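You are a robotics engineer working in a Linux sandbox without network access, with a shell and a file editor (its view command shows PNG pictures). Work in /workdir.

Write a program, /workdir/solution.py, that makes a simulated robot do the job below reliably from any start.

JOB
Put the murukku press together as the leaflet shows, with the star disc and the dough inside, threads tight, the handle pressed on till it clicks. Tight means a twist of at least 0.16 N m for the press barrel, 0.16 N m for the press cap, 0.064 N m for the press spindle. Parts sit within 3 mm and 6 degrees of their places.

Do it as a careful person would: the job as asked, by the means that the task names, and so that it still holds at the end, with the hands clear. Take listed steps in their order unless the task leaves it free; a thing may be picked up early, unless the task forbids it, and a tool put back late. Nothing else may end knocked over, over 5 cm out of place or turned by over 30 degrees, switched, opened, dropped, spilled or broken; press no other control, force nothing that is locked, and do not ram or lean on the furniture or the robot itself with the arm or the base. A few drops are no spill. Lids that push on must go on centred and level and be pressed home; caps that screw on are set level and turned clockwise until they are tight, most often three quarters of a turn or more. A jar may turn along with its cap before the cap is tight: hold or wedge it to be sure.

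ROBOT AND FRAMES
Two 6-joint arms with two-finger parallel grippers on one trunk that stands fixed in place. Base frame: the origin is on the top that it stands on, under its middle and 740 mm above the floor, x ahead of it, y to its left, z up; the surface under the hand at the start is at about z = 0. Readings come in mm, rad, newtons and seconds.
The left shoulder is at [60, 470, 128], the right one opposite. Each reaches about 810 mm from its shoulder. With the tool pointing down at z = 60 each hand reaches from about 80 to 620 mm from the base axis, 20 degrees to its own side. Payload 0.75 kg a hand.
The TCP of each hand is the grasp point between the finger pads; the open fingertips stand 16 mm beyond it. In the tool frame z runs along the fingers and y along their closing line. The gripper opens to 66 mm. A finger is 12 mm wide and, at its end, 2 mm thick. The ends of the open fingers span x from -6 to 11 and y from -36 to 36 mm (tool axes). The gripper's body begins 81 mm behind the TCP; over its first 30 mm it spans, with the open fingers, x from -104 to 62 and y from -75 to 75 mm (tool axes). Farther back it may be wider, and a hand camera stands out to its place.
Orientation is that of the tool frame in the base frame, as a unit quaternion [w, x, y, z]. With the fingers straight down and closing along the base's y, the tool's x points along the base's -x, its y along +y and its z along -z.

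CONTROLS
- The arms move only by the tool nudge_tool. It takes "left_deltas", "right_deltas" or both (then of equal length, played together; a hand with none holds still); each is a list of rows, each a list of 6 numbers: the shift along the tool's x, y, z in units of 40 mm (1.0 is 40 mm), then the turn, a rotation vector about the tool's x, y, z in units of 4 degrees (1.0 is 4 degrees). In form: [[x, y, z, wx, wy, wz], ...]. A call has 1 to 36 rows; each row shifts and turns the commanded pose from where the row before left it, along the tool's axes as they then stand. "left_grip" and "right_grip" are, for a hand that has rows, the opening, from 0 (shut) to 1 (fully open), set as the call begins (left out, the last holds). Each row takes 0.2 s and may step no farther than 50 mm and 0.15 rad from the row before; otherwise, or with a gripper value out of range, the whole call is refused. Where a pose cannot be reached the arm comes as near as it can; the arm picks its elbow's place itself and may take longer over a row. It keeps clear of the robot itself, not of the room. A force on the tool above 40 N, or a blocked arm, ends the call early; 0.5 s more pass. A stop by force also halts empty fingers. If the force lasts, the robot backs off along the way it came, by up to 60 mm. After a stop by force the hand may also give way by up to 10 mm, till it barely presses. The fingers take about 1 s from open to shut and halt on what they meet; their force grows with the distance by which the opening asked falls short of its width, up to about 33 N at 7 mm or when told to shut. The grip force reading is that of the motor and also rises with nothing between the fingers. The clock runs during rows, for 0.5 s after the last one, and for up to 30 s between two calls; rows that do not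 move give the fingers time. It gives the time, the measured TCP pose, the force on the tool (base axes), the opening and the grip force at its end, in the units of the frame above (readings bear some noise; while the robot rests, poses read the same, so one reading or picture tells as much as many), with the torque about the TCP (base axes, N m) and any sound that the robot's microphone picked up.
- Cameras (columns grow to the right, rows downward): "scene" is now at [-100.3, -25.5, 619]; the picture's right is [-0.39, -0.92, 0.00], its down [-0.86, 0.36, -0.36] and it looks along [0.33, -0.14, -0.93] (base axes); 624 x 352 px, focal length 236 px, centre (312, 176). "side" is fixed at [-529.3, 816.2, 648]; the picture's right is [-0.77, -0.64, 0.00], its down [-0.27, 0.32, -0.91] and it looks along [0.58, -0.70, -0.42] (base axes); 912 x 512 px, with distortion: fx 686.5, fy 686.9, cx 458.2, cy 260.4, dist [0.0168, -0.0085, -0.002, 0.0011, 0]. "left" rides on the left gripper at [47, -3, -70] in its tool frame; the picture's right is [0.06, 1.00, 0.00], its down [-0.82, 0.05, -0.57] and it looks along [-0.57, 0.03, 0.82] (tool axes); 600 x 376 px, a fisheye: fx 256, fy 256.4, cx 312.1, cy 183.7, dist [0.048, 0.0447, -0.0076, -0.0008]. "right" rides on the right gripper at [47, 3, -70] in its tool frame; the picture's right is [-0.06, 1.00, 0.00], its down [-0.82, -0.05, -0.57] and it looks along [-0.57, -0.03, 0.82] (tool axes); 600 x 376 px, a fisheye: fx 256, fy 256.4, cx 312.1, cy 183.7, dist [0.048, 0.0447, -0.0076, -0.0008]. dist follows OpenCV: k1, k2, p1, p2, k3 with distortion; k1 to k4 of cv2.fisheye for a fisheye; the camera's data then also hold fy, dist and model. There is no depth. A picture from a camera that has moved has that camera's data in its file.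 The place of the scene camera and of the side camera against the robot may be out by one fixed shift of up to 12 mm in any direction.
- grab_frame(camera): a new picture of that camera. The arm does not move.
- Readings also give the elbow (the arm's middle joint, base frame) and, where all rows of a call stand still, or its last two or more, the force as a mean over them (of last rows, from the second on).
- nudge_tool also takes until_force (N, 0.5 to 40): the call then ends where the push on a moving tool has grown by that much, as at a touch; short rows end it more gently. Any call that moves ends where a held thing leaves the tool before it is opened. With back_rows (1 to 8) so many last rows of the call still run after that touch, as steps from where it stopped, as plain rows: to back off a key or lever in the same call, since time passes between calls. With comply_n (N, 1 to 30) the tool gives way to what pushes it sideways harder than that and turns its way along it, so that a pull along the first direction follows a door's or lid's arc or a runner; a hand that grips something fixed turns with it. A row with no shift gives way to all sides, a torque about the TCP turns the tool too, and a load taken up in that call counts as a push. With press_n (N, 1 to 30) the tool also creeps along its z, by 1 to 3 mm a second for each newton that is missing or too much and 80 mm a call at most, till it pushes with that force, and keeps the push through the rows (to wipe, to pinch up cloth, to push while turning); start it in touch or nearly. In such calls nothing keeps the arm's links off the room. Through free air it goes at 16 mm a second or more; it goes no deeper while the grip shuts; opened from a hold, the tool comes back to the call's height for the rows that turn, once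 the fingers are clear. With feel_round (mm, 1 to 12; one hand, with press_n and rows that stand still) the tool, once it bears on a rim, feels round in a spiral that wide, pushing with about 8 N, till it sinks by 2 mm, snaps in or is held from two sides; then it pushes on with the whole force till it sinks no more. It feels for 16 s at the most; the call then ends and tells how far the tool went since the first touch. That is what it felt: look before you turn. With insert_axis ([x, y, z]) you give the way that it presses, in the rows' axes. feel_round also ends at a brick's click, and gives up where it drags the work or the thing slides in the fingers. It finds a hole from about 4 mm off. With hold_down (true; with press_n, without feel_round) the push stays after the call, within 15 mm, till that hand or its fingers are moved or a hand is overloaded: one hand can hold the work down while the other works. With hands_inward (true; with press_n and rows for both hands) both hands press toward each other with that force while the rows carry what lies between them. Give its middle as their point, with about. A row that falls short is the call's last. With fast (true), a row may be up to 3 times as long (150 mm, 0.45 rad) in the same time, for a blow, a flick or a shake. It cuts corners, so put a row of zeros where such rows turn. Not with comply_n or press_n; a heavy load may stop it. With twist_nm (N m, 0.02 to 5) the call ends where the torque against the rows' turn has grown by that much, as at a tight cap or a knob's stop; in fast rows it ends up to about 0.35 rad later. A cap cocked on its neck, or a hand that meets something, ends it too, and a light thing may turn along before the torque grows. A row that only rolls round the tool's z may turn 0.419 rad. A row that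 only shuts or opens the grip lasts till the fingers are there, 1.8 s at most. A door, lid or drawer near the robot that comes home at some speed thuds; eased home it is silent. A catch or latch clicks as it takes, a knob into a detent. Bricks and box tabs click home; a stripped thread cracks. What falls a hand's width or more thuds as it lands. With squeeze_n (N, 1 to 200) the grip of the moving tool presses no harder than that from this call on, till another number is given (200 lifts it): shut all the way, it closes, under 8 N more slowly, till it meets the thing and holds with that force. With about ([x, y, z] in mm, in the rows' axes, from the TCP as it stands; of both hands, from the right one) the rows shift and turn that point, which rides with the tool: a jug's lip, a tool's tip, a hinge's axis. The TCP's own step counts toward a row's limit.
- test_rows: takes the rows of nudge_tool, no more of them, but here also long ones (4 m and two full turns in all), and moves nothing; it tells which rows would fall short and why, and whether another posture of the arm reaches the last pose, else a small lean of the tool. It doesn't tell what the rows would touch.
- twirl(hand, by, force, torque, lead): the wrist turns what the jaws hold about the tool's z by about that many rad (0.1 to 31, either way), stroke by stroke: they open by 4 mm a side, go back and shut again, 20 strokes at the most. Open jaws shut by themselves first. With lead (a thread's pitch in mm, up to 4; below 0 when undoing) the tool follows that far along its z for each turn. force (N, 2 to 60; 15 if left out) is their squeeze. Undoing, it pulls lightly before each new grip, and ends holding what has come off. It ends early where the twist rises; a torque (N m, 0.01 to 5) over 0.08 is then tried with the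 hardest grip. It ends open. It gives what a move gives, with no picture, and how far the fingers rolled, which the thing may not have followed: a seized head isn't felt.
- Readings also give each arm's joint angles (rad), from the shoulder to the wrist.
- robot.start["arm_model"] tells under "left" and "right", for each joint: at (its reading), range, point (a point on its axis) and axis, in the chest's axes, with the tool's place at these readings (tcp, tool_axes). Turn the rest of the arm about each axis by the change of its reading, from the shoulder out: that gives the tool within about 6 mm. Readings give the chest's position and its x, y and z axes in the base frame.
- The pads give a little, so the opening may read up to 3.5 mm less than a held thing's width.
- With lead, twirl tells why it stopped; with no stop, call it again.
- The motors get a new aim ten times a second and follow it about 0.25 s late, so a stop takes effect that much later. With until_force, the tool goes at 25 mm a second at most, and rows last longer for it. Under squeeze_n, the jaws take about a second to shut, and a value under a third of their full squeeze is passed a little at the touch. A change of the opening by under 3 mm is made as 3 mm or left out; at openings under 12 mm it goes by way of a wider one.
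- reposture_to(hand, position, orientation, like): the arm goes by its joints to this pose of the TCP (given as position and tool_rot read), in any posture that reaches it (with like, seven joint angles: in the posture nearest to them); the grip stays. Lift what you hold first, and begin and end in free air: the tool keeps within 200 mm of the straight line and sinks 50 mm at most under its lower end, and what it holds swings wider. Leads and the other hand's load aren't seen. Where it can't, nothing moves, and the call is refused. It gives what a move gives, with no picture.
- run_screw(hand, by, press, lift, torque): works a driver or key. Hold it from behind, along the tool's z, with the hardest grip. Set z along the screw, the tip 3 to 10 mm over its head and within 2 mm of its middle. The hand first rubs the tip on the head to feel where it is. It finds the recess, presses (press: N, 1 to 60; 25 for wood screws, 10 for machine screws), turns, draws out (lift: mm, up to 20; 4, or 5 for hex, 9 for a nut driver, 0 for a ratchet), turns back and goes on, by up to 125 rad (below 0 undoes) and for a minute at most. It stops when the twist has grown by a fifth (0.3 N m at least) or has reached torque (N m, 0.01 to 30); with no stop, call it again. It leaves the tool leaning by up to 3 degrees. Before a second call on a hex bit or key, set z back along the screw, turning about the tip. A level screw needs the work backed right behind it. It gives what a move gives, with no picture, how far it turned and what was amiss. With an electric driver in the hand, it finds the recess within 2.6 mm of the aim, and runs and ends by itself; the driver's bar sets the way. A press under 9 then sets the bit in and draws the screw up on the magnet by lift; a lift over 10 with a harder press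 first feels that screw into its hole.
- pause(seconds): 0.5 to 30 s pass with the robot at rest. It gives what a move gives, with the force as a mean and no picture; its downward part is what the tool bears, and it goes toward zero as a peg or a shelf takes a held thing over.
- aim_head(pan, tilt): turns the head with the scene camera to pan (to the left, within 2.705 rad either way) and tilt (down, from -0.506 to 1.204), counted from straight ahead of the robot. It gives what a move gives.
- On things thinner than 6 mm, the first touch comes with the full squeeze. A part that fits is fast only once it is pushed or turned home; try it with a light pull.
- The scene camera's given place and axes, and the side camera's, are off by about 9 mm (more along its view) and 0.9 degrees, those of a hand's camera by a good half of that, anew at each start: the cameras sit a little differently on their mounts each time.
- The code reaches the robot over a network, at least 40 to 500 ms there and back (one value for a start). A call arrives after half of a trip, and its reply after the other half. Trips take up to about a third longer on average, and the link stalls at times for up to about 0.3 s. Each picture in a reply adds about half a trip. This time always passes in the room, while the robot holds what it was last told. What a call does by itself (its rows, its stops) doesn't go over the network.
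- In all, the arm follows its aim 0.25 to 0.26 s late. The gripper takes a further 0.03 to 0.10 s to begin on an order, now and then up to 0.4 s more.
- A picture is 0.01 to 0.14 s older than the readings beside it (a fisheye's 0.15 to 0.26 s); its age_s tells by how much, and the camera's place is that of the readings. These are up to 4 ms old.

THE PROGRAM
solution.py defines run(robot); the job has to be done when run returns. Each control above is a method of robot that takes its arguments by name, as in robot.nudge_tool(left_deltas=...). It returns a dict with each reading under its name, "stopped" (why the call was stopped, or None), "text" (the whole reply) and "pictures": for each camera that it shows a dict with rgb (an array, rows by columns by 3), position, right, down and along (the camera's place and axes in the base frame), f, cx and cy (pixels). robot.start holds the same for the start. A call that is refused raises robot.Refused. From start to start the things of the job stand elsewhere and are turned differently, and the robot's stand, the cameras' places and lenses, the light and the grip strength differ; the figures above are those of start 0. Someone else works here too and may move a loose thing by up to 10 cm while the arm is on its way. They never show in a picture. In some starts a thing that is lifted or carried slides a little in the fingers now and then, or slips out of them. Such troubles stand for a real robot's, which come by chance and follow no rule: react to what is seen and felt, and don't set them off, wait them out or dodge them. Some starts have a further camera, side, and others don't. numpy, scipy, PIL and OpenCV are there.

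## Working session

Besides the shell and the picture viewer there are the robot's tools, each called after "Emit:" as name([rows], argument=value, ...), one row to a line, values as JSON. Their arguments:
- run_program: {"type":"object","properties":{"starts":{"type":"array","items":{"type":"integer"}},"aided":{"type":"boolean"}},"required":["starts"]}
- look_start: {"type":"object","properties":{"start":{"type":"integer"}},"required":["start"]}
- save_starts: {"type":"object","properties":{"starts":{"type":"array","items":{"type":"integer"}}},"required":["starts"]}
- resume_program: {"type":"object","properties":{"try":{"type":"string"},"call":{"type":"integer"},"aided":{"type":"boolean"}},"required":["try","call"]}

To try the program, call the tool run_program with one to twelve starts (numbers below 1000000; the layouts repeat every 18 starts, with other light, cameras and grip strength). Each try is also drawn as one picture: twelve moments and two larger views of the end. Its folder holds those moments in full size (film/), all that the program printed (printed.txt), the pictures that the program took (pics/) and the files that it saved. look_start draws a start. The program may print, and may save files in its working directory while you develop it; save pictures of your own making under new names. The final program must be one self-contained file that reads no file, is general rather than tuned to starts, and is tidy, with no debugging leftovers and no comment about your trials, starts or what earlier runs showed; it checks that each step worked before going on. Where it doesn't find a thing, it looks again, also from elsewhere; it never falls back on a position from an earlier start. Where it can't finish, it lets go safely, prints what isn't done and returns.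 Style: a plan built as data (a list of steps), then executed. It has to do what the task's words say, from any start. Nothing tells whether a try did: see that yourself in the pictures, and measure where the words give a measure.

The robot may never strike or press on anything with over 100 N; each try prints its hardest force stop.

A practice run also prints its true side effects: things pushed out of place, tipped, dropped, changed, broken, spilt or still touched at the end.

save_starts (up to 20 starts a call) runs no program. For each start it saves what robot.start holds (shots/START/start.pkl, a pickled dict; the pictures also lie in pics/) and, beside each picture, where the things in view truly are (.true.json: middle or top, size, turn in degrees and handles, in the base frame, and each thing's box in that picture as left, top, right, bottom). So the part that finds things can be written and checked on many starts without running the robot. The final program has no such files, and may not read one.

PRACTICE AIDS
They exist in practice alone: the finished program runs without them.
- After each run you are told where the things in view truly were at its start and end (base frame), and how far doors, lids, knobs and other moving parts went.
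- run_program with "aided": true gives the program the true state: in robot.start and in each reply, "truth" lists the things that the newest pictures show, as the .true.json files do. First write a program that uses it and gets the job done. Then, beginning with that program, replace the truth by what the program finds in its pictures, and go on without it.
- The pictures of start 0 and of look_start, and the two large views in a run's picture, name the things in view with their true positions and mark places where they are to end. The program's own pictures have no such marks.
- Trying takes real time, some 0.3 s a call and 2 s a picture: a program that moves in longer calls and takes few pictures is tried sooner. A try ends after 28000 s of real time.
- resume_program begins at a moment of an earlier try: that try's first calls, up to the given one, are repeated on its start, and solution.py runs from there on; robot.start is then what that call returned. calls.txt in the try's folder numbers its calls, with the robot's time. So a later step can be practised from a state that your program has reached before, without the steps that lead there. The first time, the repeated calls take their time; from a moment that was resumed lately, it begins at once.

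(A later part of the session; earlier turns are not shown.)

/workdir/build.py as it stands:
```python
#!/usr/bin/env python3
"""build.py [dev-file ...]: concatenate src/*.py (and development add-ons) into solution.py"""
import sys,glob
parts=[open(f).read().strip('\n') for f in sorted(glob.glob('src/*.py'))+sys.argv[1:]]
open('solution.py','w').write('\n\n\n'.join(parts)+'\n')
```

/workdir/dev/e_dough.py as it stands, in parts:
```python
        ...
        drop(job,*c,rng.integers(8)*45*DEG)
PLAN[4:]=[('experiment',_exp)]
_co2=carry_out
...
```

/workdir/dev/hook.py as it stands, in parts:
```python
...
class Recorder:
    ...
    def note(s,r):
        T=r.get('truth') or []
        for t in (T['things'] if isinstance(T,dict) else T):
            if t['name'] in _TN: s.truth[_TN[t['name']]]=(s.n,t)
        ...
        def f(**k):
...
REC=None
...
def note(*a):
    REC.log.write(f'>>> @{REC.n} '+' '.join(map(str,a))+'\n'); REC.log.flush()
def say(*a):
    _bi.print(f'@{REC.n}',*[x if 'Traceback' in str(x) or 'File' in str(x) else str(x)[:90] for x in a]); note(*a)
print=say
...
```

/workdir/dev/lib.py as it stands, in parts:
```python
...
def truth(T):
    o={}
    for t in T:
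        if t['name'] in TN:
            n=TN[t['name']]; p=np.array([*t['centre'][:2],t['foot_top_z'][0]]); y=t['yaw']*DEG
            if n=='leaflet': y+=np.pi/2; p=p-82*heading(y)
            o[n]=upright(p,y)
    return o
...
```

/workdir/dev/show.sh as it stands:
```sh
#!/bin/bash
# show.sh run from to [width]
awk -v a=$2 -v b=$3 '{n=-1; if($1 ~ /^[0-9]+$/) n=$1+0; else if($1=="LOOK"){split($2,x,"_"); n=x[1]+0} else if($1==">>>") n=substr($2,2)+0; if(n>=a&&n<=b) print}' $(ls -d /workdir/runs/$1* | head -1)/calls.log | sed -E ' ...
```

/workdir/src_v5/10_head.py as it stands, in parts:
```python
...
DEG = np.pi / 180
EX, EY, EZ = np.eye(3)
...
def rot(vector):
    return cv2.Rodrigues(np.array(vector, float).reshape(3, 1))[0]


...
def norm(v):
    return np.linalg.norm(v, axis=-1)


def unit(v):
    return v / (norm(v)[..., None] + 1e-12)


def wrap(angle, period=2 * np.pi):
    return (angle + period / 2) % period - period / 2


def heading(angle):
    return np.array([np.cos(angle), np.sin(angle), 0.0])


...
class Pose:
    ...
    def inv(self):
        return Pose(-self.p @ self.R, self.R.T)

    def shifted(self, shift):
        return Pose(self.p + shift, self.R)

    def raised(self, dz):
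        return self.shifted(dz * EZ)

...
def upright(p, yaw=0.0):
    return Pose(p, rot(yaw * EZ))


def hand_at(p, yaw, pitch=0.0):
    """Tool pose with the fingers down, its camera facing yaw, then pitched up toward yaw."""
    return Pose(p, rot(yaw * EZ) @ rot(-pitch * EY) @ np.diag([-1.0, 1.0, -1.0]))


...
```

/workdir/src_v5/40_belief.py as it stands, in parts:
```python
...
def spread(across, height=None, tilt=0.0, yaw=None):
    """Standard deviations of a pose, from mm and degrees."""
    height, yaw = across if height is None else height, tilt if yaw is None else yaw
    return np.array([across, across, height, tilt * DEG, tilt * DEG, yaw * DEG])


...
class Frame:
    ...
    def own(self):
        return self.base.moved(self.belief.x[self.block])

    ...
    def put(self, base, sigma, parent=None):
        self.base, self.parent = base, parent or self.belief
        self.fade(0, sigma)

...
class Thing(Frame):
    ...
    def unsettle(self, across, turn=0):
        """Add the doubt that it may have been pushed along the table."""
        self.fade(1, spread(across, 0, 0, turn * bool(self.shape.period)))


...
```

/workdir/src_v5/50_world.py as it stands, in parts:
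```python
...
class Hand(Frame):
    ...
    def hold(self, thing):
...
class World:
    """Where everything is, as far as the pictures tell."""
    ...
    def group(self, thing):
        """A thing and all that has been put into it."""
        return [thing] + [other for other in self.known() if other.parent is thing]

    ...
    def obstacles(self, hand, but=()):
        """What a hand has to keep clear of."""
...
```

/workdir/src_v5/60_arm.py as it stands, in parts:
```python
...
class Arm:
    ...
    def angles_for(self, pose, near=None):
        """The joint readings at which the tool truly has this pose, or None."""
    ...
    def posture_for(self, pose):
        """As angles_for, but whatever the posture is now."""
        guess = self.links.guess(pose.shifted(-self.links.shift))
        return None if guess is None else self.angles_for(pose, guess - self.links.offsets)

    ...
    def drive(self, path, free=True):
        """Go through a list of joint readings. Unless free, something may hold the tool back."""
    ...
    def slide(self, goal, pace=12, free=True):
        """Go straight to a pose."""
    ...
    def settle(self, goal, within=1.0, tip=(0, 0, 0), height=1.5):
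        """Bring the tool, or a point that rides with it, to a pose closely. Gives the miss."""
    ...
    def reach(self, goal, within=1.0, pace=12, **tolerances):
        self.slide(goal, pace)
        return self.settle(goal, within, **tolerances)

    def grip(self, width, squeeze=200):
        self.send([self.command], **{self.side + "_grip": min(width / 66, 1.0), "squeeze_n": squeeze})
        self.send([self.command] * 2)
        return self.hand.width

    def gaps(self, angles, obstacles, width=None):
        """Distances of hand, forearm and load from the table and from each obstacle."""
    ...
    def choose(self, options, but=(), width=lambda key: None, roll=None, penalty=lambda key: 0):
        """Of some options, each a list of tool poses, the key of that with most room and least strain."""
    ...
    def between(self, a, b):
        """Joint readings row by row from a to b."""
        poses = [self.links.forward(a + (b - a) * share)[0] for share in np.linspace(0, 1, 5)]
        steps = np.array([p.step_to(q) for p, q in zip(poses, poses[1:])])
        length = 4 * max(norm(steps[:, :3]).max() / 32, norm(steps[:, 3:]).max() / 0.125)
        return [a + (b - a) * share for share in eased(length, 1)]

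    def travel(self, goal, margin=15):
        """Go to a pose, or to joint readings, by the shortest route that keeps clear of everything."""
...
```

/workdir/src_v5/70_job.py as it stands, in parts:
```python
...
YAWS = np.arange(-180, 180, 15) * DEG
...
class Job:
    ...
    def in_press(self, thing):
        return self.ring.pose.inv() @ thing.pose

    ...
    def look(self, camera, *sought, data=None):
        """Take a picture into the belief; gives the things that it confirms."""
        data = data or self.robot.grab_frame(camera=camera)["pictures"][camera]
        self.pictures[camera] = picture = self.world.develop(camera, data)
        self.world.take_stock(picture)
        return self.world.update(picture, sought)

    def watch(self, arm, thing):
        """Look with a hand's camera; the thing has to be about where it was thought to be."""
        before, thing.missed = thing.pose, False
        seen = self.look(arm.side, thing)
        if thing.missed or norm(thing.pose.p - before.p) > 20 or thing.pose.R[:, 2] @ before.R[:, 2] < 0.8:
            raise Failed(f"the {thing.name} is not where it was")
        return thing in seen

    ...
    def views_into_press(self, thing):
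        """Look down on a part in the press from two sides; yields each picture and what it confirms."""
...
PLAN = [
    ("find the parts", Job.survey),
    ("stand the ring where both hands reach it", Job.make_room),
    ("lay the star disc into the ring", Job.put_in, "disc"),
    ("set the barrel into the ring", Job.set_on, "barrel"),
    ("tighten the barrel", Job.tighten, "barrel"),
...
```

```bash
cd /workdir && cat > dev/t_drops.py <<'E'
import glob,sys,numpy as np
np.set_printoptions(precision=1,suppress=True,linewidth=200)
rows=[dict(eval(l),run=f[5:-10]) for r in sys.argv[1:] for f in sorted(glob.glob(f'runs/{r}*/drops.txt')) for l in open(f)]
for r in sorted(rows,key=lambda r:(r['lean'],r['b'],r['grasp'],r['rest'],r['way'])):
    a=np.radians(r['way']); M=np.array([[np.cos(a),-np.sin(a)],[np.sin(a),np.cos(a)]])
    T=lambda v:np.array(v[:2])@M
    print(r['run'][4:],r['lean'],r['b'],r['grasp'],'way',r['way'],'z',r['z0'],'t',r['t0'],'mid0',T(r['mid0']),'est',T(r['est']),'ax',T(r['ax']),'->',T(r['after']),T(r['est1']),'|%.1f|'%np.hypot(*r['after'][:2]),r['after'][:2],'t1',r['t1'],'y',r['y0'],r['y1'])
E
python dev/t_drops.py 031; dev/show.sh 031_start24 122 135 200
```

```text
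start19 -2.2 2.2 72 way 45 z 61.0 t 2 mid0 [0. 0.] est [2.3 0.5] ax [-2.1  0.1] -> [ 2.1 -0.7] [ 0.8 -0.3] |2.2| [2.0, 1.0] t1 0 y -154.0 -151.0
start19 -2.2 2.2 72 way 135 z 60.0 t 1 mid0 [0.7 0.7] est [3.1 0.1] ax [-2.1 -0.3] -> [2.8 1.4] [3.5 0.8] |3.2| [-3.0, 1.0] t1 0 y 9.0 9.0
start19 0 0 72 way 270 z 60.0 t 0 mid0 [0. 0.] est [-0.9  0.2] ax [-0.1 -0.1] -> [-2. -2.] [-2.5 -2. ] |2.8| [-2.0, 2.0] t1 0 y 179.0 138.0
start19 0 0 78 way 45 z 50.0 t 1 mid0 [-0.7 -0.7] est [0.4 0.1] ax [0.1 0.2] -> [-0.7 -2.1] [ 0.6 -0.5] |2.2| [1.0, -2.0] t1 0 y -123.0 -124.0
start19 0 0 78 way 180 z 53.0 t 1 mid0 [0. 0.] est [ 0.2 -1.2] ax [0.3 0. ] -> [4. 1.] [ 3.5 -0.4] |4.1| [-4.0, -1.0] t1 0 y 53.0 55.0
start24 2.2 0 72 way 135 z 62.0 t 2 mid0 [ 0.7 -0.7] est [ 0.1 -1.1] ax [2.1 0.3] -> [-1.4 -2.8] [-0.9 -2.1] |3.2| [3.0, 1.0] t1 0 y -121.0 -114.0
start19 2.2 0 72 way 315 z 57.0 t 1 mid0 [-0.7 -0.7] est [-2.5 -0.3] ax [2.5 1.1] -> [ 0.7 -2.1] [ 0.9 -2.1] |2.2| [-1.0, -2.0] t1 0 y 98.0 98.0
122 {left: 1, left_grip: 0.65, sq: 200} t=240.8 p=[104.8,11.2,135.0] f=[0.0,2.2,-1.0] w=42.6 g=0.1 
123 {left: 2} t=242.0 p=[104.8,11.2,135.0] f=[0.0,2.7,-1.1] w=42.6 g=0.1 
124 {left: 15} t=245.9 p=[104.2,11.8,216.0] f=[0.1,2.9,-0.8] w=42.6 g=0.0 
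125 {left: 8} t=248.3 p=[106.8,-14.0,158.9] f=[-0.1,1.9,-0.7] w=42.6 g=0.1 
  L126_left d=0.2/0.1 barr:0.89[1.0,-1.0,-0.2] pist:0.91[-1.6,-0.3,-1.0] doug:0.83[0.0,-1.3,-0.8] hand:0.98[-2.8,-2.2,-0.3] cap:0.88[-2.8,-0.3,-0.2]
>>> @126 inspect dough est[-0.9  2.   5.9] t0.9 y-7 turned=0.00 | doug@126 [108, 11] yaw-114 z7 t0 ring@126 [105, 10] yaw-82 z0 t0
127 {left: 21} t=254.4 p=[149.2,272.9,231.2] f=[0.8,-0.7,-0.1] w=42.6 g=0.1 
128 {right: 21} t=259.5 p=[101.8,12.5,137.5] f=[0.4,-4.2,-1.7] w=66.0 g=0.1 
  L129_right d=1.9/0.3 barr:0.57[1.4,-0.9,-0.2] ring:0.80[1.2,-0.9,0.4] doug:0.70[0.6,-1.2,-0.7]
130 {right: 6} t=262.5 p=[97.4,14.6,140.9] f=[0.8,-1.8,-1.0] w=66.0 g=0.1 
131 {right: 13} t=265.9 p=[100.4,17.5,110.1] f=[0.3,1.8,1.2] w=66.0 g=0.1 
132 {right: 5} t=267.8 p=[98.6,14.8,109.7] f=[0.8,1.3,0.7] w=66.0 g=0.1 
133 {right: 1, right_grip: 0.0, sq: 200} t=269.7 p=[97.6,14.6,109.8] f=[0.9,1.2,1.1] w=49.5 g=27.6 
134 {right: 2} t=270.9 p=[97.6,14.6,109.8] f=[0.7,0.9,1.7] w=49.5 g=28.0 
>>> @134 grip_in_press barrel est[ 0.1  0.1 10.9] t0.2 y67 turned=0.00 | barr@134 [105, 10] yaw-120 z11 t0 ring@134 [105, 10] yaw-82 z0 t0
135 {right: 18} t=273.8 p=[96.8,12.4,159.7] f=[0.2,-1.5,-1.6] w=7.5 g=0.0 stopped in row 11 (right hand): the held thing left the tool; the commanded pose is now the measured one
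>>> @135 the barrel slipped out of the right hand
>>> @135 The press is assembled.
>>> @135 END t=273.8 cpu=36
```

```bash
cd /workdir && sed -n 1,250p src/50_world.py
```

```text
class Links:
    """The chain of one arm, with estimated errors of its joint readings and of its base."""

    JOINTS = [0, 1, 3, 4, 5, 6]
    CRANK = 0.196   # the line from shoulder to elbow leans so far when the shoulder reads 0

    def __init__(self, belief, model, chest):
        self.belief = belief
        self.block = belief.add(np.r_[np.array([1.5, 0.9, 0.9, 3, 2.2, 2.4]) * DEG, 6, 6, 6])
        self.zero, self.limits, points, axes = (np.array(model[key])[self.JOINTS]
                                                for key in ("at", "range", "point", "axis"))
        self.points, self.axes = points + chest, unit(axes)
        self.tool = Pose(model["tcp"] + chest, Rotation.from_matrix(np.transpose(model["tool_axes"])).as_matrix())
        self.clockwise = np.sign(self.axes[5] @ self.tool.R[:, 2])
        self.read = self.zero

    @property
    def offsets(self):
        return self.belief.x[self.block][:6]

    @property
    def shift(self):
        return self.belief.x[self.block][6:]

    def forward(self, angles):
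        """The tool's pose, and a point on each joint's axis, and the axes, without any errors."""
        link, points, axes = Pose(), [], []
        for point, axis, angle in zip(self.points, self.axes, angles - self.zero):
            points.append(link @ point)
            axes.append(link.R @ axis)
            turn = rot(axis * angle)
            link = link @ Pose(point - turn @ point, turn)
        return link @ self.tool, np.array(points), np.array(axes)

    def rates(self, angles):
        tool, points, axes = self.forward(angles)
        return tool, np.vstack([np.cross(axes, tool.p - points).T, axes.T])

    def guess(self, pose):
        """Rough joint angles for a pose, with the elbow up; None if it is out of reach."""
        shoulder, elbow, wrist = self.points[[1, 2, 4]]
        dx, dy, dz = way = pose @ self.tool.local(wrist) - shoulder
        a, b, c = norm(np.array([elbow - shoulder, wrist - elbow, way]))
        if not abs(a - b) < c < a + b:
            return None
        slope = np.arctan2(np.hypot(dx, dy), dz)
        upper = slope - np.arccos((a * a + c * c - b * b) / (2 * a * c)) - self.CRANK
        fore = slope + np.arccos((b * b + c * c - a * a) / (2 * b * c))
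        angles = np.array([np.arctan2(dy, dx) * self.axes[0, 2], upper, fore - upper, 0, 0, 0])
        R = self.forward(angles)[0].R.T @ pose.R
        angles[3:] = (self.clockwise * np.arctan2(R[1, 2], R[0, 2]), np.arccos(np.clip(R[2, 2], -1, 1)),
                      self.clockwise * np.arctan2(R[2, 1], -R[2, 0]))
        return angles

    def inverse(self, pose, angles):
        """Joint angles for a pose, near to the given ones; None if it is out of reach."""
        weights = np.repeat([1, 200], 3)
        for _ in range(40):
            tool, J = self.rates(angles)
            J, miss = J * weights[:, None], tool.step_to(pose) * weights
            if norm(miss) < 0.003:
                return angles
            step = np.linalg.solve(J.T @ J + np.eye(6), J.T @ miss)
            angles = angles + step / max(1, abs(step).max() / 0.5)
        return None

    @property
    def pose(self):
        return self.forward(self.read + self.offsets)[0].shifted(self.shift)

    def jacobian(self):
        _, points, axes = self.forward(self.read + self.offsets)
        J = self.belief.jacobian()
        J[:, self.block] = np.c_[np.vstack([np.cross(points + self.shift, axes).T, axes.T]), np.eye(6, 3)]
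        return J

    def body(self, angles):
        """Base, upper arm and forearm as solids in the base frame."""
        points = self.forward(angles)[1] + self.shift
        solids = [Tube(0, 105, 0, 25, Pose(points[0] * (1, 1, 0))), Tube(0, 70, 0, 150, Pose(points[0] * (1, 1, 0)))]
        for a, b, radius in ((points[1], points[2], 40), (points[2], points[4], 40),
                             (0.4 * points[2] + 0.6 * points[4], points[4], 54)):
            turn = Rotation.align_vectors([b - a], [EZ])[0].as_matrix()
            solids.append(Tube(0, radius, -20, norm(b - a) + 20, Pose(a, turn)))
        return Shape(0, solids)


class Hand(Frame):
    """The tool's true frame. Its own correction is the play that differs from pose to pose."""

    PLAY = spread(0.9, tilt=0.25)

    def __init__(self, belief, side, start):
        self.side = side
        self.links = Links(belief, start["arm_model"][side], np.array(start["chest position"]))
        super().__init__(belief, Pose(), self.PLAY, self.links)
        self.held, self.held_width = None, 0.0
        self.take_readings(start)
        mount = self.links.forward(self.links.read)[0].inv() @ Picture(side, start["pictures"][side]).given
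        self.camera = Frame(belief, mount, spread(5, tilt=0.6), self)
        self.fingers = Thing(belief, "fingers", None)
        self.fingers.put(Pose(), spread(0.15), self)
        self.camera_checked = False

    @property
    def lost_hold(self):
        return self.held is not None and self.width < self.held_width - 5

    def hold(self, thing):
        thing.attach(self)
        tilt = 3 if thing.fallen else 0.7
        thing.loosen(spread(1, 0.5, tilt, 2 * bool(thing.shape.period)), about=thing.own.inv().p)
        self.held, self.held_width, thing.as_found, thing.fallen = thing, self.width, False, False
        if thing.name == "dough":
            thing.base = thing.base @ upright((0, 0, 0), wrap(thing.own.inv().yaw, np.pi))
            thing.shape = Squashed(thing.shape, self.width / 37.8)

    def release(self):
        thing, self.held = self.held, None
        thing.shape = SHAPES[thing.name]
        return thing

    def take_readings(self, reply):
        links = self.links
        w, x, y, z = reply[self.side + "_tool_rot"]
        read = Pose(reply[self.side + "_position"], Rotation.from_quat([x, y, z, w]).as_matrix())
        angles = np.array(reply[self.side + "_joint angles"])[links.JOINTS]
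        # The position is given more finely than the joint angles.
        tool, J = links.rates(angles)
        weights = np.repeat([1 / 0.08, 1 / 0.0008], 3)
        J, miss = J * weights[:, None], tool.step_to(read) * weights
        angles = angles + np.linalg.solve(J.T @ J + np.eye(6) / 0.0004 ** 2, J.T @ miss)
        keep = np.exp(-max(norm(angles - links.read) - 0.003, 0) / 0.6)
        self.fade(keep, self.PLAY * np.sqrt(1 - keep ** 2))
        links.read, self.width = angles, reply[self.side + "_width"]


class World:
    """Where everything is, as far as the pictures tell."""

    MATCH, DISCOVERY, SURE, FITTING = 0.8, 1.15, 1.35, 0.35
    SUPPORTS = "saucer", "disc holder", "spindle holder"
    STANDS_ON = {"disc": ("disc holder", 26, 100), "handle": ("spindle holder", 12, 50), "dough": (None, 5, 480)}

    def __init__(self, start):
        self.belief = Belief()
        self.hands = {side: Hand(self.belief, side, start) for side in SIDE}
        self.scene = Frame(self.belief, Picture("scene", start["pictures"]["scene"]).given, spread(12, tilt=0.9))
        self.things = {name: Thing(self.belief, name, shape) for name, shape in SHAPES.items()}
        self.table_colours = {}
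        self.heard = ""

    def __getitem__(self, name):
        return self.things[name]

    def known(self):
        return [thing for thing in self.things.values() if thing.base]

    def camera(self, picture):
        return self.scene if picture.camera == "scene" else self.hands[picture.camera].camera

    def blockers(self, picture, but=()):
        blockers = [(thing.shape, thing.pose) for thing in self.known() if thing not in but] + [(MAST, Pose())]
        for hand in self.hands.values():
            blockers.append((hand.links.body(hand.links.read + hand.links.offsets), Pose()))
            if hand.side != picture.camera:
                blockers.append((hand_shape(round(hand.width)), hand.pose))
        return blockers

    def group(self, thing):
        """A thing and all that has been put into it."""
        return [thing] + [other for other in self.known() if other.parent is thing]

    def standing(self, but=()):
        but = [*but, *(hand.held for hand in self.hands.values())]
        return [(MAST, Pose())] + [(thing.shape, thing.pose) for thing in self.known() if thing not in but]

    def ground(self, points):
        """Height of the table, or of the saucer or holder, under each of some points."""
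        heights = np.zeros(len(points))
        for support in (self[name] for name in self.SUPPORTS if self[name].base):
            feet = support.pose.local(points) * (1, 1, 0)
            for solid in support.shape.solids:
                if solid is not PEG:
                    under = solid.cuts(feet, feet + 50 * EZ, 0)
                    heights[under] = np.maximum(heights[under], solid.top)
        return heights

    def obstacles(self, hand, but=()):
        """What a hand has to keep clear of."""
        other = self.hands["left" if hand.side == "right" else "right"]
        load = [(other.held.shape, other.held.pose)] if other.held and other.held not in but else []
        return self.standing(but) + load + [
            (hand_shape(round(other.width)), other.pose),
            (other.links.body(other.links.read + other.links.offsets), Pose()),
            (ARM_BASE, Pose(hand.links.points[0] * (1, 1, 0)))]

    def develop(self, camera, data):
        """Make a Picture; a hand's own fingers first tell how its camera sits, then are left out."""
        picture = Picture(camera, data, self.table_colours.get(camera))
        self.table_colours[camera] = picture.table_colour
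        hand = self.hands.get(camera)
        if hand:
            if not hand.camera_checked and hand.width > 64 and not hand.held:
                hand.fingers.shape = open_fingers(hand.width)
                hand.camera_checked = bool(self.fit(picture, [hand.fingers], []))
            for outline in finger_outlines(hand.width + 2 * bool(hand.held)):
                picture.blank(hand.camera.own.local(outline))
        return picture

    def update(self, picture, sought=()):
        """Take in a picture, and follow up what has slid or been moved. Gives the things that it confirms."""
        hand = self.hands.get(picture.camera)
        if hand and hand.held:
            held = hand.held
            sigma = spread(2.5, 5, 3, 5 * bool(held.shape.period))
            self.allow_for(held, picture, lambda: held.loosen(sigma, about=held.own.inv().p))
        things = [thing for thing in self.known() if thing.shape.outlines and not thing.enclosed]
        loose = [thing for thing in things if thing.parent is self.belief]
        for thing in loose:
            if hand is None or any(member in sought for member in self.group(thing)):
                self.follow(thing, picture)
        things = [thing for thing in things if not (thing.fallen and thing.missed)]
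        seen = self.fit(picture, things, self.blockers(picture))
        for thing in loose:
            group = self.group(thing)
            thing.missed = not any(member in seen for member in group) and any(member.missed for member in group)
        return seen

    def matches(self, thing, picture):
        """How well a picture shows a thing and its contents, as far as it should show them."""
        camera, blockers = self.camera(picture), self.blockers(picture)
        sights = [Sight(member, picture, camera, blockers) for member in self.group(thing) if not member.enclosed]
        pairs = [(sight, sight.thing.relative(camera)) for sight in sights if sight.telling]
        return [sight.search(J @ self.belief.P @ J.T)[1] for sight, J in pairs]

    def allow_for(self, thing, picture, loosen):
        """Loosen a thing if it shows clearly better a little off its place. Gives the better match."""
        near, tight = self.matches(thing, picture), self.belief.P.copy()
        if not near:
            return None
        loosen()
        far = self.matches(thing, picture)
        if np.mean(far) < np.mean(near) + 0.1:
            self.belief.P = tight
        return max(np.mean(near), np.mean(far))

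    def follow(self, thing, picture):
        """Seek a thing round its place if it does not show well there."""
        if thing.fallen and thing.missed:
```

```bash
cd /workdir && cat > dev/e_roll.py <<'E'
RESUME='/workdir/runs/030_start29/state_217.pkl'
def _tr(n): return np.array(REC.truth[n][1]['centre'],float)
def _exp(job):
    W=job.world; ring,barrel,dough=W['ring'],W['barrel'],W['dough']; arm=job.left
    dough.enclosed=False
    arm.grip(66)
    poses={y:[hand_at(barrel.top+20*EZ,y)] for y in YAWS}
    y=arm.choose(poses,job.press,roll=0.0)
    arm.travel(poses[y][0]); job.watch(arm,barrel)
    arm.settle(hand_at(barrel.top+20*EZ,y),1.5,height=3)
    arm.reach(hand_at(barrel.pose@(92*EZ),y),1.3,pace=6)
    arm.grip(0); arm.hand.hold(ring)
    W.standing=lambda but=(),f=W.standing: f([*but,*job.press])
    arm.slide(arm.hand.pose.raised(60),8)
    home=upright(ring.pose.p,ring.pose.yaw); mid=home@(100*EZ)
    def pose(phi,way,roll):
        p=Pose(mid,rot(phi*DEG*np.cross(EZ,heading(way))))@upright((0,0,0),roll)@home.shifted(-mid)
        return p@ring.own.inv()
    def measure(tag):
        dough.put(upright((*job.in_press(dough).p[:2],7),0),spread(2.5,.3,.2),ring)
        job.look(arm.side,dough)
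        R=ring.pose.R; t=(_tr('dough')-_tr('barrel'))@R; e=job.in_press(dough)@(68*EZ)-job.in_press(barrel)@(68*EZ)
        note('M',tag,'true',t,'r%.1f'%norm(t[:2]),'tilts',REC.truth['dough'][1]['tilt'],REC.truth['barrel'][1]['tilt'],'yaw',(REC.truth['dough'][1]['yaw']-REC.truth['barrel'][1]['yaw'])%360,'est',e[:2],'r%.1f'%norm(e[:2]),REC.truth['dough'][0]==REC.n)
        return (t[:2]+e[:2])/2
    def feasible(w,phi):
        a=[arm.posture_for(pose(phi,w,r)) for r in (0,)]
        return a[0] is not None and arm.gaps(a[0],W.obstacles(arm.hand)).min()>15
    note('ways',[(int(w/DEG),feasible(w,45),feasible(w,70)) for w in YAWS[::3]])
    way=np.arctan2(*(arm.links.points[0]-mid)[1::-1])
    def tip(phi,rel,off,sweep=0,steps=()):
        roll=wrap(way-(home.yaw+np.arctan2(off[1],off[0])+rel*DEG))
        a=arm.posture_for(pose(0,way,roll))
        arm.drive(arm.between(arm.links.read,a))
        for p in (*steps,phi):
            arm.slide(pose(p,way,roll),8)
            if steps: measure(f'  at {p}')
        if sweep: arm.slide(pose(phi,way,roll-sweep*DEG),8)
        arm.slide(pose(0,way,roll),6)
        return measure(f'after tilt {phi} rel {rel} sweep {sweep}')
    off=measure('start')
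    off=tip(60,180,off,steps=(15,22,28,35,42,50))
    for phi,rel,sweep in ((35,135,0),(35,110,0),(35,90,0),(35,110,45),(30,120,0),(40,120,0)):
        if norm(off)<2.6: off=tip(60,0,off)
        off=tip(phi,rel,off,sweep)
PLAN[6:]=[('experiment',_exp)]
_co2=carry_out
def carry_out(job,title,*a):
    try: _exp(job)
    except Failed as e: say(e)
    return True
E
./build.py dev/hook.py dev/e_roll.py && python -c "import solution"; ls runs/030_start29/*.pkl; grep -n '^ *21[678]' runs/030_start29/calls.txt | cut -c1-150
```

```text
runs/030_start29/calls.pkl
runs/030_start29/state_0.pkl
runs/030_start29/state_10.pkl
runs/030_start29/state_116.pkl
runs/030_start29/state_179.pkl
runs/030_start29/state_217.pkl
runs/030_start29/state_260.pkl
runs/030_start29/state_291.pkl
runs/030_start29/state_344.pkl
runs/030_start29/state_373.pkl
runs/030_start29/state_39.pkl
runs/030_start29/state_432.pkl
runs/030_start29/state_465.pkl
runs/030_start29/state_474.pkl
runs/030_start29/state_79.pkl
216:216 504.3 s nudge_tool
217:217 504.6 s grab_frame
218:218 505.6 s grab_frame
```

Emit:
resume_program(try="030_start29", call=217, aided=true)

```text
start 29: the program ran to its end; ended at 526 s after 11 calls; force stops 0; side effects: mp barrel is still touched; picture: runs/032_start29/film.png
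truly, at the start (base frame, mm): press foot ring middle [158.0, -60.0, 12.0], turned -87.0 degrees; star disc middle [30.0, 230.0, 28.0], turned -91.0 degrees; roll of dough middle [281.0, 225.0, 40.0], turned -61.0 degrees; press piston middle [16.0, -155.0, 16.0], turned -115.0 degrees; press barrel middle [209.0, 74.0, 53.0], turned -66.0 degrees; press cap middle [-8.0, -297.0, 13.0], turned -78.0 degrees; press spindle middle [206.0, -201.0, 63.0], turned -103.0 degrees; press handle middle [179.0, -313.0, 28.0], turned -103.0 degrees; murukku press leaflet middle [427.0, -145.0, 133.0], turned -87.0 degrees; steel saucer middle [281.0, 225.0, 6.0], turned -61.0 degrees; spindle holder middle [189.0, -274.0, 19.0], turned -103.0 degrees; ribbon disc middle [29.0, 147.0, 28.0], turned -91.0 degrees; disc holder middle [30.0, 230.0, 13.0], turned -91.0 degrees; fine-hole disc middle [32.0, 313.0, 28.0], turned -91.0 degrees
truly, at the end (base frame, mm): press foot ring middle [152.0, -26.0, 60.0], turned 76.0 degrees; star disc middle [152.0, -25.0, 54.0], turned -76.0 degrees; roll of dough middle [149.0, -25.0, 90.0], turned -120.0 degrees; press piston middle [16.0, -155.0, 16.0], turned -115.0 degrees; press barrel middle [152.0, -27.0, 108.0], turned -77.0 degrees; press cap middle [-8.0, -297.0, 13.0], turned -78.0 degrees; press spindle middle [206.0, -201.0, 63.0], turned -103.0 degrees; press handle middle [179.0, -313.0, 28.0], turned -103.0 degrees; spindle holder middle [189.0, -274.0, 19.0], turned -103.0 degrees; ribbon disc middle [29.0, 147.0, 28.0], turned -91.0 degrees; murukku press leaflet middle [427.0, -145.0, 133.0], turned -87.0 degrees; steel saucer middle [281.0, 225.0, 6.0], turned -61.0 degrees; disc holder middle [30.0, 230.0, 13.0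], turned -91.0 degrees; fine-hole disc middle [32.0, 313.0, 28.0], turned -91.0 degrees
@228 py", line 2568, in _exp
    off=measure('start')
  File "solution.py", line 2549, in measure
    job.look(arm.side,dough)
    ~~~~~~~~^^^^^^^^^^^^^^^^
  File "solution.py", line 1685, in look
    return self.world.update(picture, sought)
           ~~~~~~~~~~~~~~~~~^^^^^^^^^^^^^^^^^
  File "solution.py", line 2470, in _logged_update
    dump((self,picture,[t.name for t in sought]),name+'.pkl'); picture.maps,picture.tones,picture.colour=maps,t,c
    ~~~~^^^^^^^^^^^^^^^^^^^^^^^^^^^^^^^^^^^^^^^^^^^^^^^^^^^^^
  File "solution.py", line 2432, in dump
    with open(f,'wb') as h: _P(h).dump(o)
                            ~~~~~~~~~~^^^
AttributeError: Can't get local object '_exp.<locals>.<lambda>'
```

```bash
cd /workdir && python - <<'E'
s=open('dev/e_roll.py').read()
s=s.replace("    W.standing=lambda but=(),f=W.standing: f([*but,*job.press])\n","    World.standing=lambda self,but=(),f=World.standing: f(self,[*but,*self.group(self['ring'])])\n")
open('dev/e_roll.py','w').write(s)
E
./build.py dev/hook.py dev/e_roll.py && python -c "import solution"
```

```text
(no output)
```

Emit:
resume_program(try="030_start29", call=217, aided=true)

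```text
start 29: the program ran to its end; ended at 553 s after 23 calls; force stops 0; side effects: mp barrel is still touched; picture: runs/033_start29/film.png
truly, at the start (base frame, mm): press foot ring middle [158.0, -60.0, 12.0], turned -87.0 degrees; star disc middle [30.0, 230.0, 28.0], turned -91.0 degrees; roll of dough middle [281.0, 225.0, 40.0], turned -61.0 degrees; press piston middle [16.0, -155.0, 16.0], turned -115.0 degrees; press barrel middle [209.0, 74.0, 53.0], turned -66.0 degrees; press cap middle [-8.0, -297.0, 13.0], turned -78.0 degrees; press spindle middle [206.0, -201.0, 63.0], turned -103.0 degrees; press handle middle [179.0, -313.0, 28.0], turned -103.0 degrees; murukku press leaflet middle [427.0, -145.0, 133.0], turned -87.0 degrees; steel saucer middle [281.0, 225.0, 6.0], turned -61.0 degrees; spindle holder middle [189.0, -274.0, 19.0], turned -103.0 degrees; ribbon disc middle [29.0, 147.0, 28.0], turned -91.0 degrees; disc holder middle [30.0, 230.0, 13.0], turned -91.0 degrees; fine-hole disc middle [32.0, 313.0, 28.0], turned -91.0 degrees
truly, at the end (base frame, mm): press foot ring middle [167.0, -67.0, 71.0], turned -127.0 degrees; star disc middle [168.0, -69.0, 64.0], turned 81.0 degrees; roll of dough middle [162.0, -52.0, 96.0], turned 34.0 degrees; press piston middle [16.0, -155.0, 16.0], turned -115.0 degrees; press barrel middle [159.0, -48.0, 113.0], turned 80.0 degrees; press cap middle [-8.0, -297.0, 13.0], turned -78.0 degrees; press spindle middle [206.0, -201.0, 63.0], turned -103.0 degrees; press handle middle [179.0, -313.0, 28.0], turned -103.0 degrees; spindle holder middle [189.0, -274.0, 19.0], turned -103.0 degrees; ribbon disc middle [29.0, 147.0, 28.0], turned -91.0 degrees; murukku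 press leaflet middle [427.0, -145.0, 133.0], turned -87.0 degrees; steel saucer middle [281.0, 225.0, 6.0], turned -61.0 degrees; disc holder middle [30.0, 230.0, 13.0], turned -91.0 degrees; fine-hole disc middle [32.0, 313.0, 28.0], turned -91.0 degrees
@240 the left arm cannot reach [153. -23. 146.]
```

```bash
cd /workdir && dev/show.sh 033 226 240 220; ls runs/033_start29/looks; cat sheet.py | head -30
```

```text
226 {left: 2} t=522.2 p=[155.7,-23.6,96.6] f=[-0.8,1.0,0.4] w=49.5 g=32.4 
227 {left: 16} t=526.2 p=[154.9,-24.6,145.7] f=[0.3,-2.4,-4.9] w=49.5 g=31.9 
>>> @227 ways [(-180, np.False_, np.False_), (-135, False, False), (-90, False, False), (-45, False, False), (0, np.True_, np.True_), (45, np.True_, np.True_), (90, np.True_, np.True_), (135, np.True_, np.True_)]
  L228_left d=0.3/0.2 barr:0.74[-0.6,2.8,-0.5] spin:0.89[1.9,2.9,-0.4] hand:0.99[3.3,3.0,-0.4] ring:0.87[-0.5,1.9,0.4]
>>> @228 M start true [  2.1   3.6 -18. ] r4.2 tilts 1 1 yaw 318.0 est [3.1 1.4] r3.4 True
229 {left: 36} t=535.3 p=[155.5,-20.6,143.0] f=[1.2,-3.5,-5.5] w=49.5 g=33.2 
230 {left: 4} t=536.9 p=[155.2,-20.6,143.0] f=[0.4,-0.3,-7.0] w=49.5 g=32.8 
231 {left: 8} t=539.3 p=[155.7,-22.4,143.1] f=[0.7,-2.8,-4.4] w=49.5 g=33.4 
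  L232_left d=0.2/0.4 barr:0.78[-0.4,2.1,-0.4] ring:0.95[-0.2,3.4,-0.0] MISS doug(m1.49,c0.3)
>>> @232 M   at 15 true [  1.1   3.4 -17.4] r3.5 tilts 16 16 yaw 317.0 est [3.2 1.4] r3.5 True
233 {left: 6} t=542.3 p=[155.4,-20.7,142.9] f=[0.4,-2.1,-3.9] w=49.5 g=33.2 
  L234_left d=0.2/0.1 barr:0.81[-0.1,1.7,-0.1] ring:0.89[0.0,2.7,0.2] doug:0.50[-0.6,1.1,1.5]MOVED[-4,-3,0][0,0,0] pist:1.00[1.4,1.2,-0.9]
>>> @234 M   at 22 true [ -2.3  -1.7 -18.2] r2.9 tilts 23 23 yaw 312.0 est [-1.  -1.4] r1.7 True
235 {left: 6} t=545.5 p=[154.1,-21.8,141.6] f=[0.8,-1.2,-5.4] w=49.5 g=32.2 
  L236_left d=0.6/0.2 barr:0.62[-0.2,2.5,-2.3] pist:0.96[1.4,1.2,-0.9] doug:0.54[-0.4,0.7,-0.3] ring:0.64[0.1,2.2,-0.9]MOVED[-7,0,2][0,-3,-2]
>>> @236 M   at 28 true [ -3.   -2.6 -18. ] r3.9 tilts 24 24 yaw 312.0 est [-0.8 -1.3] r1.6 True
237 {left: 7} t=548.7 p=[155.9,-23.6,144.1] f=[1.3,-2.7,-6.5] w=49.5 g=32.5 
  L238_left d=0.3/0.1 barr:0.53[-1.4,-1.9,2.4] pist:0.97[1.4,1.2,-0.9] doug:0.53[-1.6,-1.7,2.5] MISS ring(m0.48,c0.3)
>>> @238 M   at 35 true [ -3.9  -2.6 -17.2] r4.7 tilts 25 25 yaw 313.0 est [-3.8 -2.8] r4.7 True
239 {left: 7} t=551.9 p=[156.0,-25.0,141.5] f=[1.9,-3.2,-4.6] w=49.5 g=32.9 
  L240_left d=0.2/0.1 barr:0.49[-0.1,-1.0,2.4] pist:0.97[1.4,1.1,-0.9] doug:0.56[-0.4,-0.5,1.9] MISS ring(m0.50,c0.3)
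>>> @240 M   at 42 true [ -4.6  -2.8 -16.9] r5.4 tilts 26 26 yaw 314.0 est [-5.  -3.4] r6.1 True
>>> @240 the left arm cannot reach [153. -23. 146.]
>>> @240 END t=551.9 cpu=5
221_left.jpg
221_left.pkl
228_left.jpg
228_left.pkl
232_left.jpg
232_left.pkl
234_left.jpg
234_left.pkl
236_left.jpg
236_left.pkl
238_left.jpg
238_left.pkl
240_left.jpg
240_left.pkl
#!/usr/bin/env python3
"""sheet.py run n1 n2 ... [-c cols] [-s scale] [-r]: montage of look overlays (or raw pictures) into v/a.png"""
import sys,glob,cv2,numpy as np
a=sys.argv[1:]; cols,sc,raw=3,.5,False
for f in('-c','-s'):
    if f in a:
        i=a.index(f); v=float(a[i+1]); del a[i:i+2]
        if f=='-c': cols=int(v)
        else: sc=v
run=sorted(glob.glob(f'/workdir/runs/{a[0]}*'))[0]; ims=[]
for n in a[1:]:
    n,_,box=n.partition('@'); f=glob.glob(f'{run}/looks/{int(n):03d}_*.jpg')[0]; im=cv2.imread(f)[:752,:1200]
    im=cv2.copyMakeBorder(im,0,752-im.shape[0],0,0,cv2.BORDER_CONSTANT)
    if box: x0,y0,x1,y1=[2*int(v) for v in box.split(',')]; im=im[y0:y1,x0:x1]
    im=cv2.resize(im,None,fx=sc,fy=sc,interpolation=cv2.INTER_AREA if sc<1 else cv2.INTER_CUBIC); cv2.putText(im,f.split('/')[-1][:-4],(4,14),0,.5,(0,255,255),1); ims.append(im)
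h,w=max(i.shape[0] for i in ims),max(i.shape[1] for i in ims)
ims=[cv2.copyMakeBorder(i,0,h-i.shape[0],0,w-i.shape[1],cv2.BORDER_CONSTANT) for i in ims]
ims+=[ims[0]*0]*(-len(ims)%cols)
cv2.imwrite('/workdir/v/a.png',np.vstack([np.hstack(ims[k:k+cols]) for k in range(0,len(ims),cols)]))
```

```bash
cd /workdir && python sheet.py 033 221@200,100,450,376 228@200,100,450,376 234@200,100,450,376 -c 3 -s 0.9
```

```text
(no output)
```

View /workdir/v/a.png

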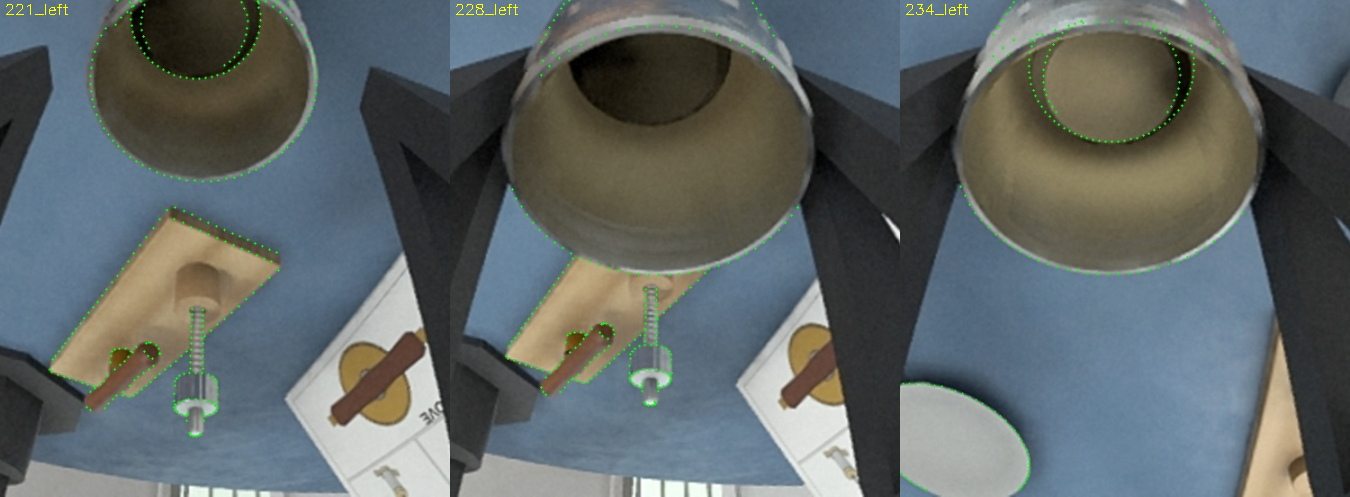

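```bash
cd /workdir && cat > dev/e_tap.py <<'E'
RESUME='/workdir/runs/030_start29/state_217.pkl'
def _tr(n): return np.array(REC.truth[n][1]['centre'],float)
def _exp(job):
    W=job.world; ring,barrel,dough=W['ring'],W['barrel'],W['dough']; arm=job.left
    dough.enclosed=False
    arm.grip(66)
    def measure(tag,d=EX):
        dough.put(upright((0,0,7),0),spread(2.5,.1,.1),ring); ring.unsettle(6,6)
        pic,seen=next(job.views_into_press(dough))
        t=(_tr('dough')-_tr('barrel')); e=dough.pose@(68*EZ)-barrel.pose@(68*EZ); M=np.array([d,np.cross(EZ,d)])
        note('M',tag,'true',M@t,'r%.1f'%norm(t[:2]),'est',M@e,'r%.1f'%norm(e[:2]),dough in seen,'barrel',_tr('barrel')[:2],'tilt',REC.truth['barrel'][1]['tilt'])
        return e*(1,1,0)
    def tap(d,L,back):
        a=np.arctan2(d[1],d[0])
        def at(key,shift=0,rise=0):
            yaw,pitch=key
            return hand_at(barrel.pose@((44+rise)*EZ)*(1,1,1)+shift*d,a+yaw,pitch*DEG)
        keys=[(y,p) for y in (np.pi/2,-np.pi/2) for p in (0,15,-15,25,-25)]
        key=arm.choose({k:[at(k,-4),at(k,15),at(k,0,90)] for k in keys})
        note('key',key,arm.gaps(arm.posture_for(at(key,-4)),W.obstacles(arm.hand)).round())
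        arm.travel(at(key,0,92)); job.watch(arm,barrel)
        arm.settle(at(key,0,92),2,height=4)
        arm.slide(at(key,0)); arm.reach(at(key,-4),1.5,height=3)
        p0=arm.hand.pose; q0=arm.links.read
        path=[arm.angles_for(p0.shifted(s*d)) for s in (L,L*back,L*back)]
        arm.drive(path,free=False)
        note('moved',(arm.hand.pose.p-p0.p)@d,'barrel before',barrel.pose.p[:2])
        arm.slide(arm.hand.pose.raised(92),free=False)
    off=measure('start')
    for L,back in ((30,.5),(40,.4),(40,.4),(48,.35),(35,.45)):
        d=unit(off) if norm(off)>1.5 else unit((np.array([150,-28,0])-ring.pose.p)*(1,1,0))
        note('before',np.array([d,np.cross(EZ,d)])@off,'d',d)
        tap(d,L,back)
        off=measure(f'L{L} back{back}',d)
PLAN[6:]=[('experiment',_exp)]
_co2=carry_out
def carry_out(job,title,*a):
    try: _exp(job)
    except Failed as e: say(e)
    return True
E
./build.py dev/hook.py dev/e_tap.py && python -c "import solution"; grep -n -A8 'def hand_at' src/10_head.py
```

```text
118:def hand_at(p, yaw, pitch=0.0):
119-    """Tool pose with the fingers down, its camera facing yaw, then pitched up toward yaw."""
120-    return Pose(p, rot(yaw * EZ) @ rot(-pitch * EY) @ np.diag([-1.0, 1.0, -1.0]))
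121-
122-
123-def drawn_back(tool, distance):
124-    return tool @ Pose((0, 0, -distance))
125-
126-
```

Emit:
resume_program(try="030_start29", call=217, aided=true)

```text
start 29: the program ran to its end; ended at 510 s after 4 calls; force stops 0; side effects: none; picture: runs/034_start29/film.png
truly, at the start (base frame, mm): press foot ring middle [158.0, -60.0, 12.0], turned -87.0 degrees; star disc middle [30.0, 230.0, 28.0], turned -91.0 degrees; roll of dough middle [281.0, 225.0, 40.0], turned -61.0 degrees; press piston middle [16.0, -155.0, 16.0], turned -115.0 degrees; press barrel middle [209.0, 74.0, 53.0], turned -66.0 degrees; press cap middle [-8.0, -297.0, 13.0], turned -78.0 degrees; press spindle middle [206.0, -201.0, 63.0], turned -103.0 degrees; press handle middle [179.0, -313.0, 28.0], turned -103.0 degrees; murukku press leaflet middle [427.0, -145.0, 133.0], turned -87.0 degrees; steel saucer middle [281.0, 225.0, 6.0], turned -61.0 degrees; spindle holder middle [189.0, -274.0, 19.0], turned -103.0 degrees; ribbon disc middle [29.0, 147.0, 28.0], turned -91.0 degrees; disc holder middle [30.0, 230.0, 13.0], turned -91.0 degrees; fine-hole disc middle [32.0, 313.0, 28.0], turned -91.0 degrees
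truly, at the end (base frame, mm): press foot ring middle [153.0, -28.0, 12.0], turned 76.0 degrees; star disc middle [153.0, -28.0, 6.0], turned -76.0 degrees; roll of dough middle [151.0, -26.0, 42.0], turned -119.0 degrees; press piston middle [16.0, -155.0, 16.0], turned -115.0 degrees; press barrel middle [153.0, -28.0, 60.0], turned -77.0 degrees; press cap middle [-8.0, -297.0, 13.0], turned -78.0 degrees; press spindle middle [206.0, -201.0, 63.0], turned -103.0 degrees; press handle middle [179.0, -313.0, 28.0], turned -103.0 degrees; spindle holder middle [189.0, -274.0, 19.0], turned -103.0 degrees; ribbon disc middle [29.0, 147.0, 28.0], turned -91.0 degrees; murukku press leaflet middle [427.0, -145.0, 133.0], turned -87.0 degrees; disc holder middle [30.0, 230.0, 13.0], turned -91.0 degrees; steel saucer middle [281.0, 225.0, 6.0], turned -61.0 degrees; fine-hole disc middle [32.0, 313.0, 28.0], turned -91.0 degrees
@221 no room for the left hand
```

```bash
cd /workdir && grep '>>>' runs/034_start29/calls.log | cut -c1-200
```

```text
>>> @221 M start true [-2.  2.] r2.8 est [-0.1 -0.2] r0.2 False barrel [153. -28.] tilt 0
>>> @221 before [0.2 0. ] d [-0.6 -0.8 -0. ]
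>>> @221 no room for the left hand
>>> @221 END t=509.3 cpu=2
```

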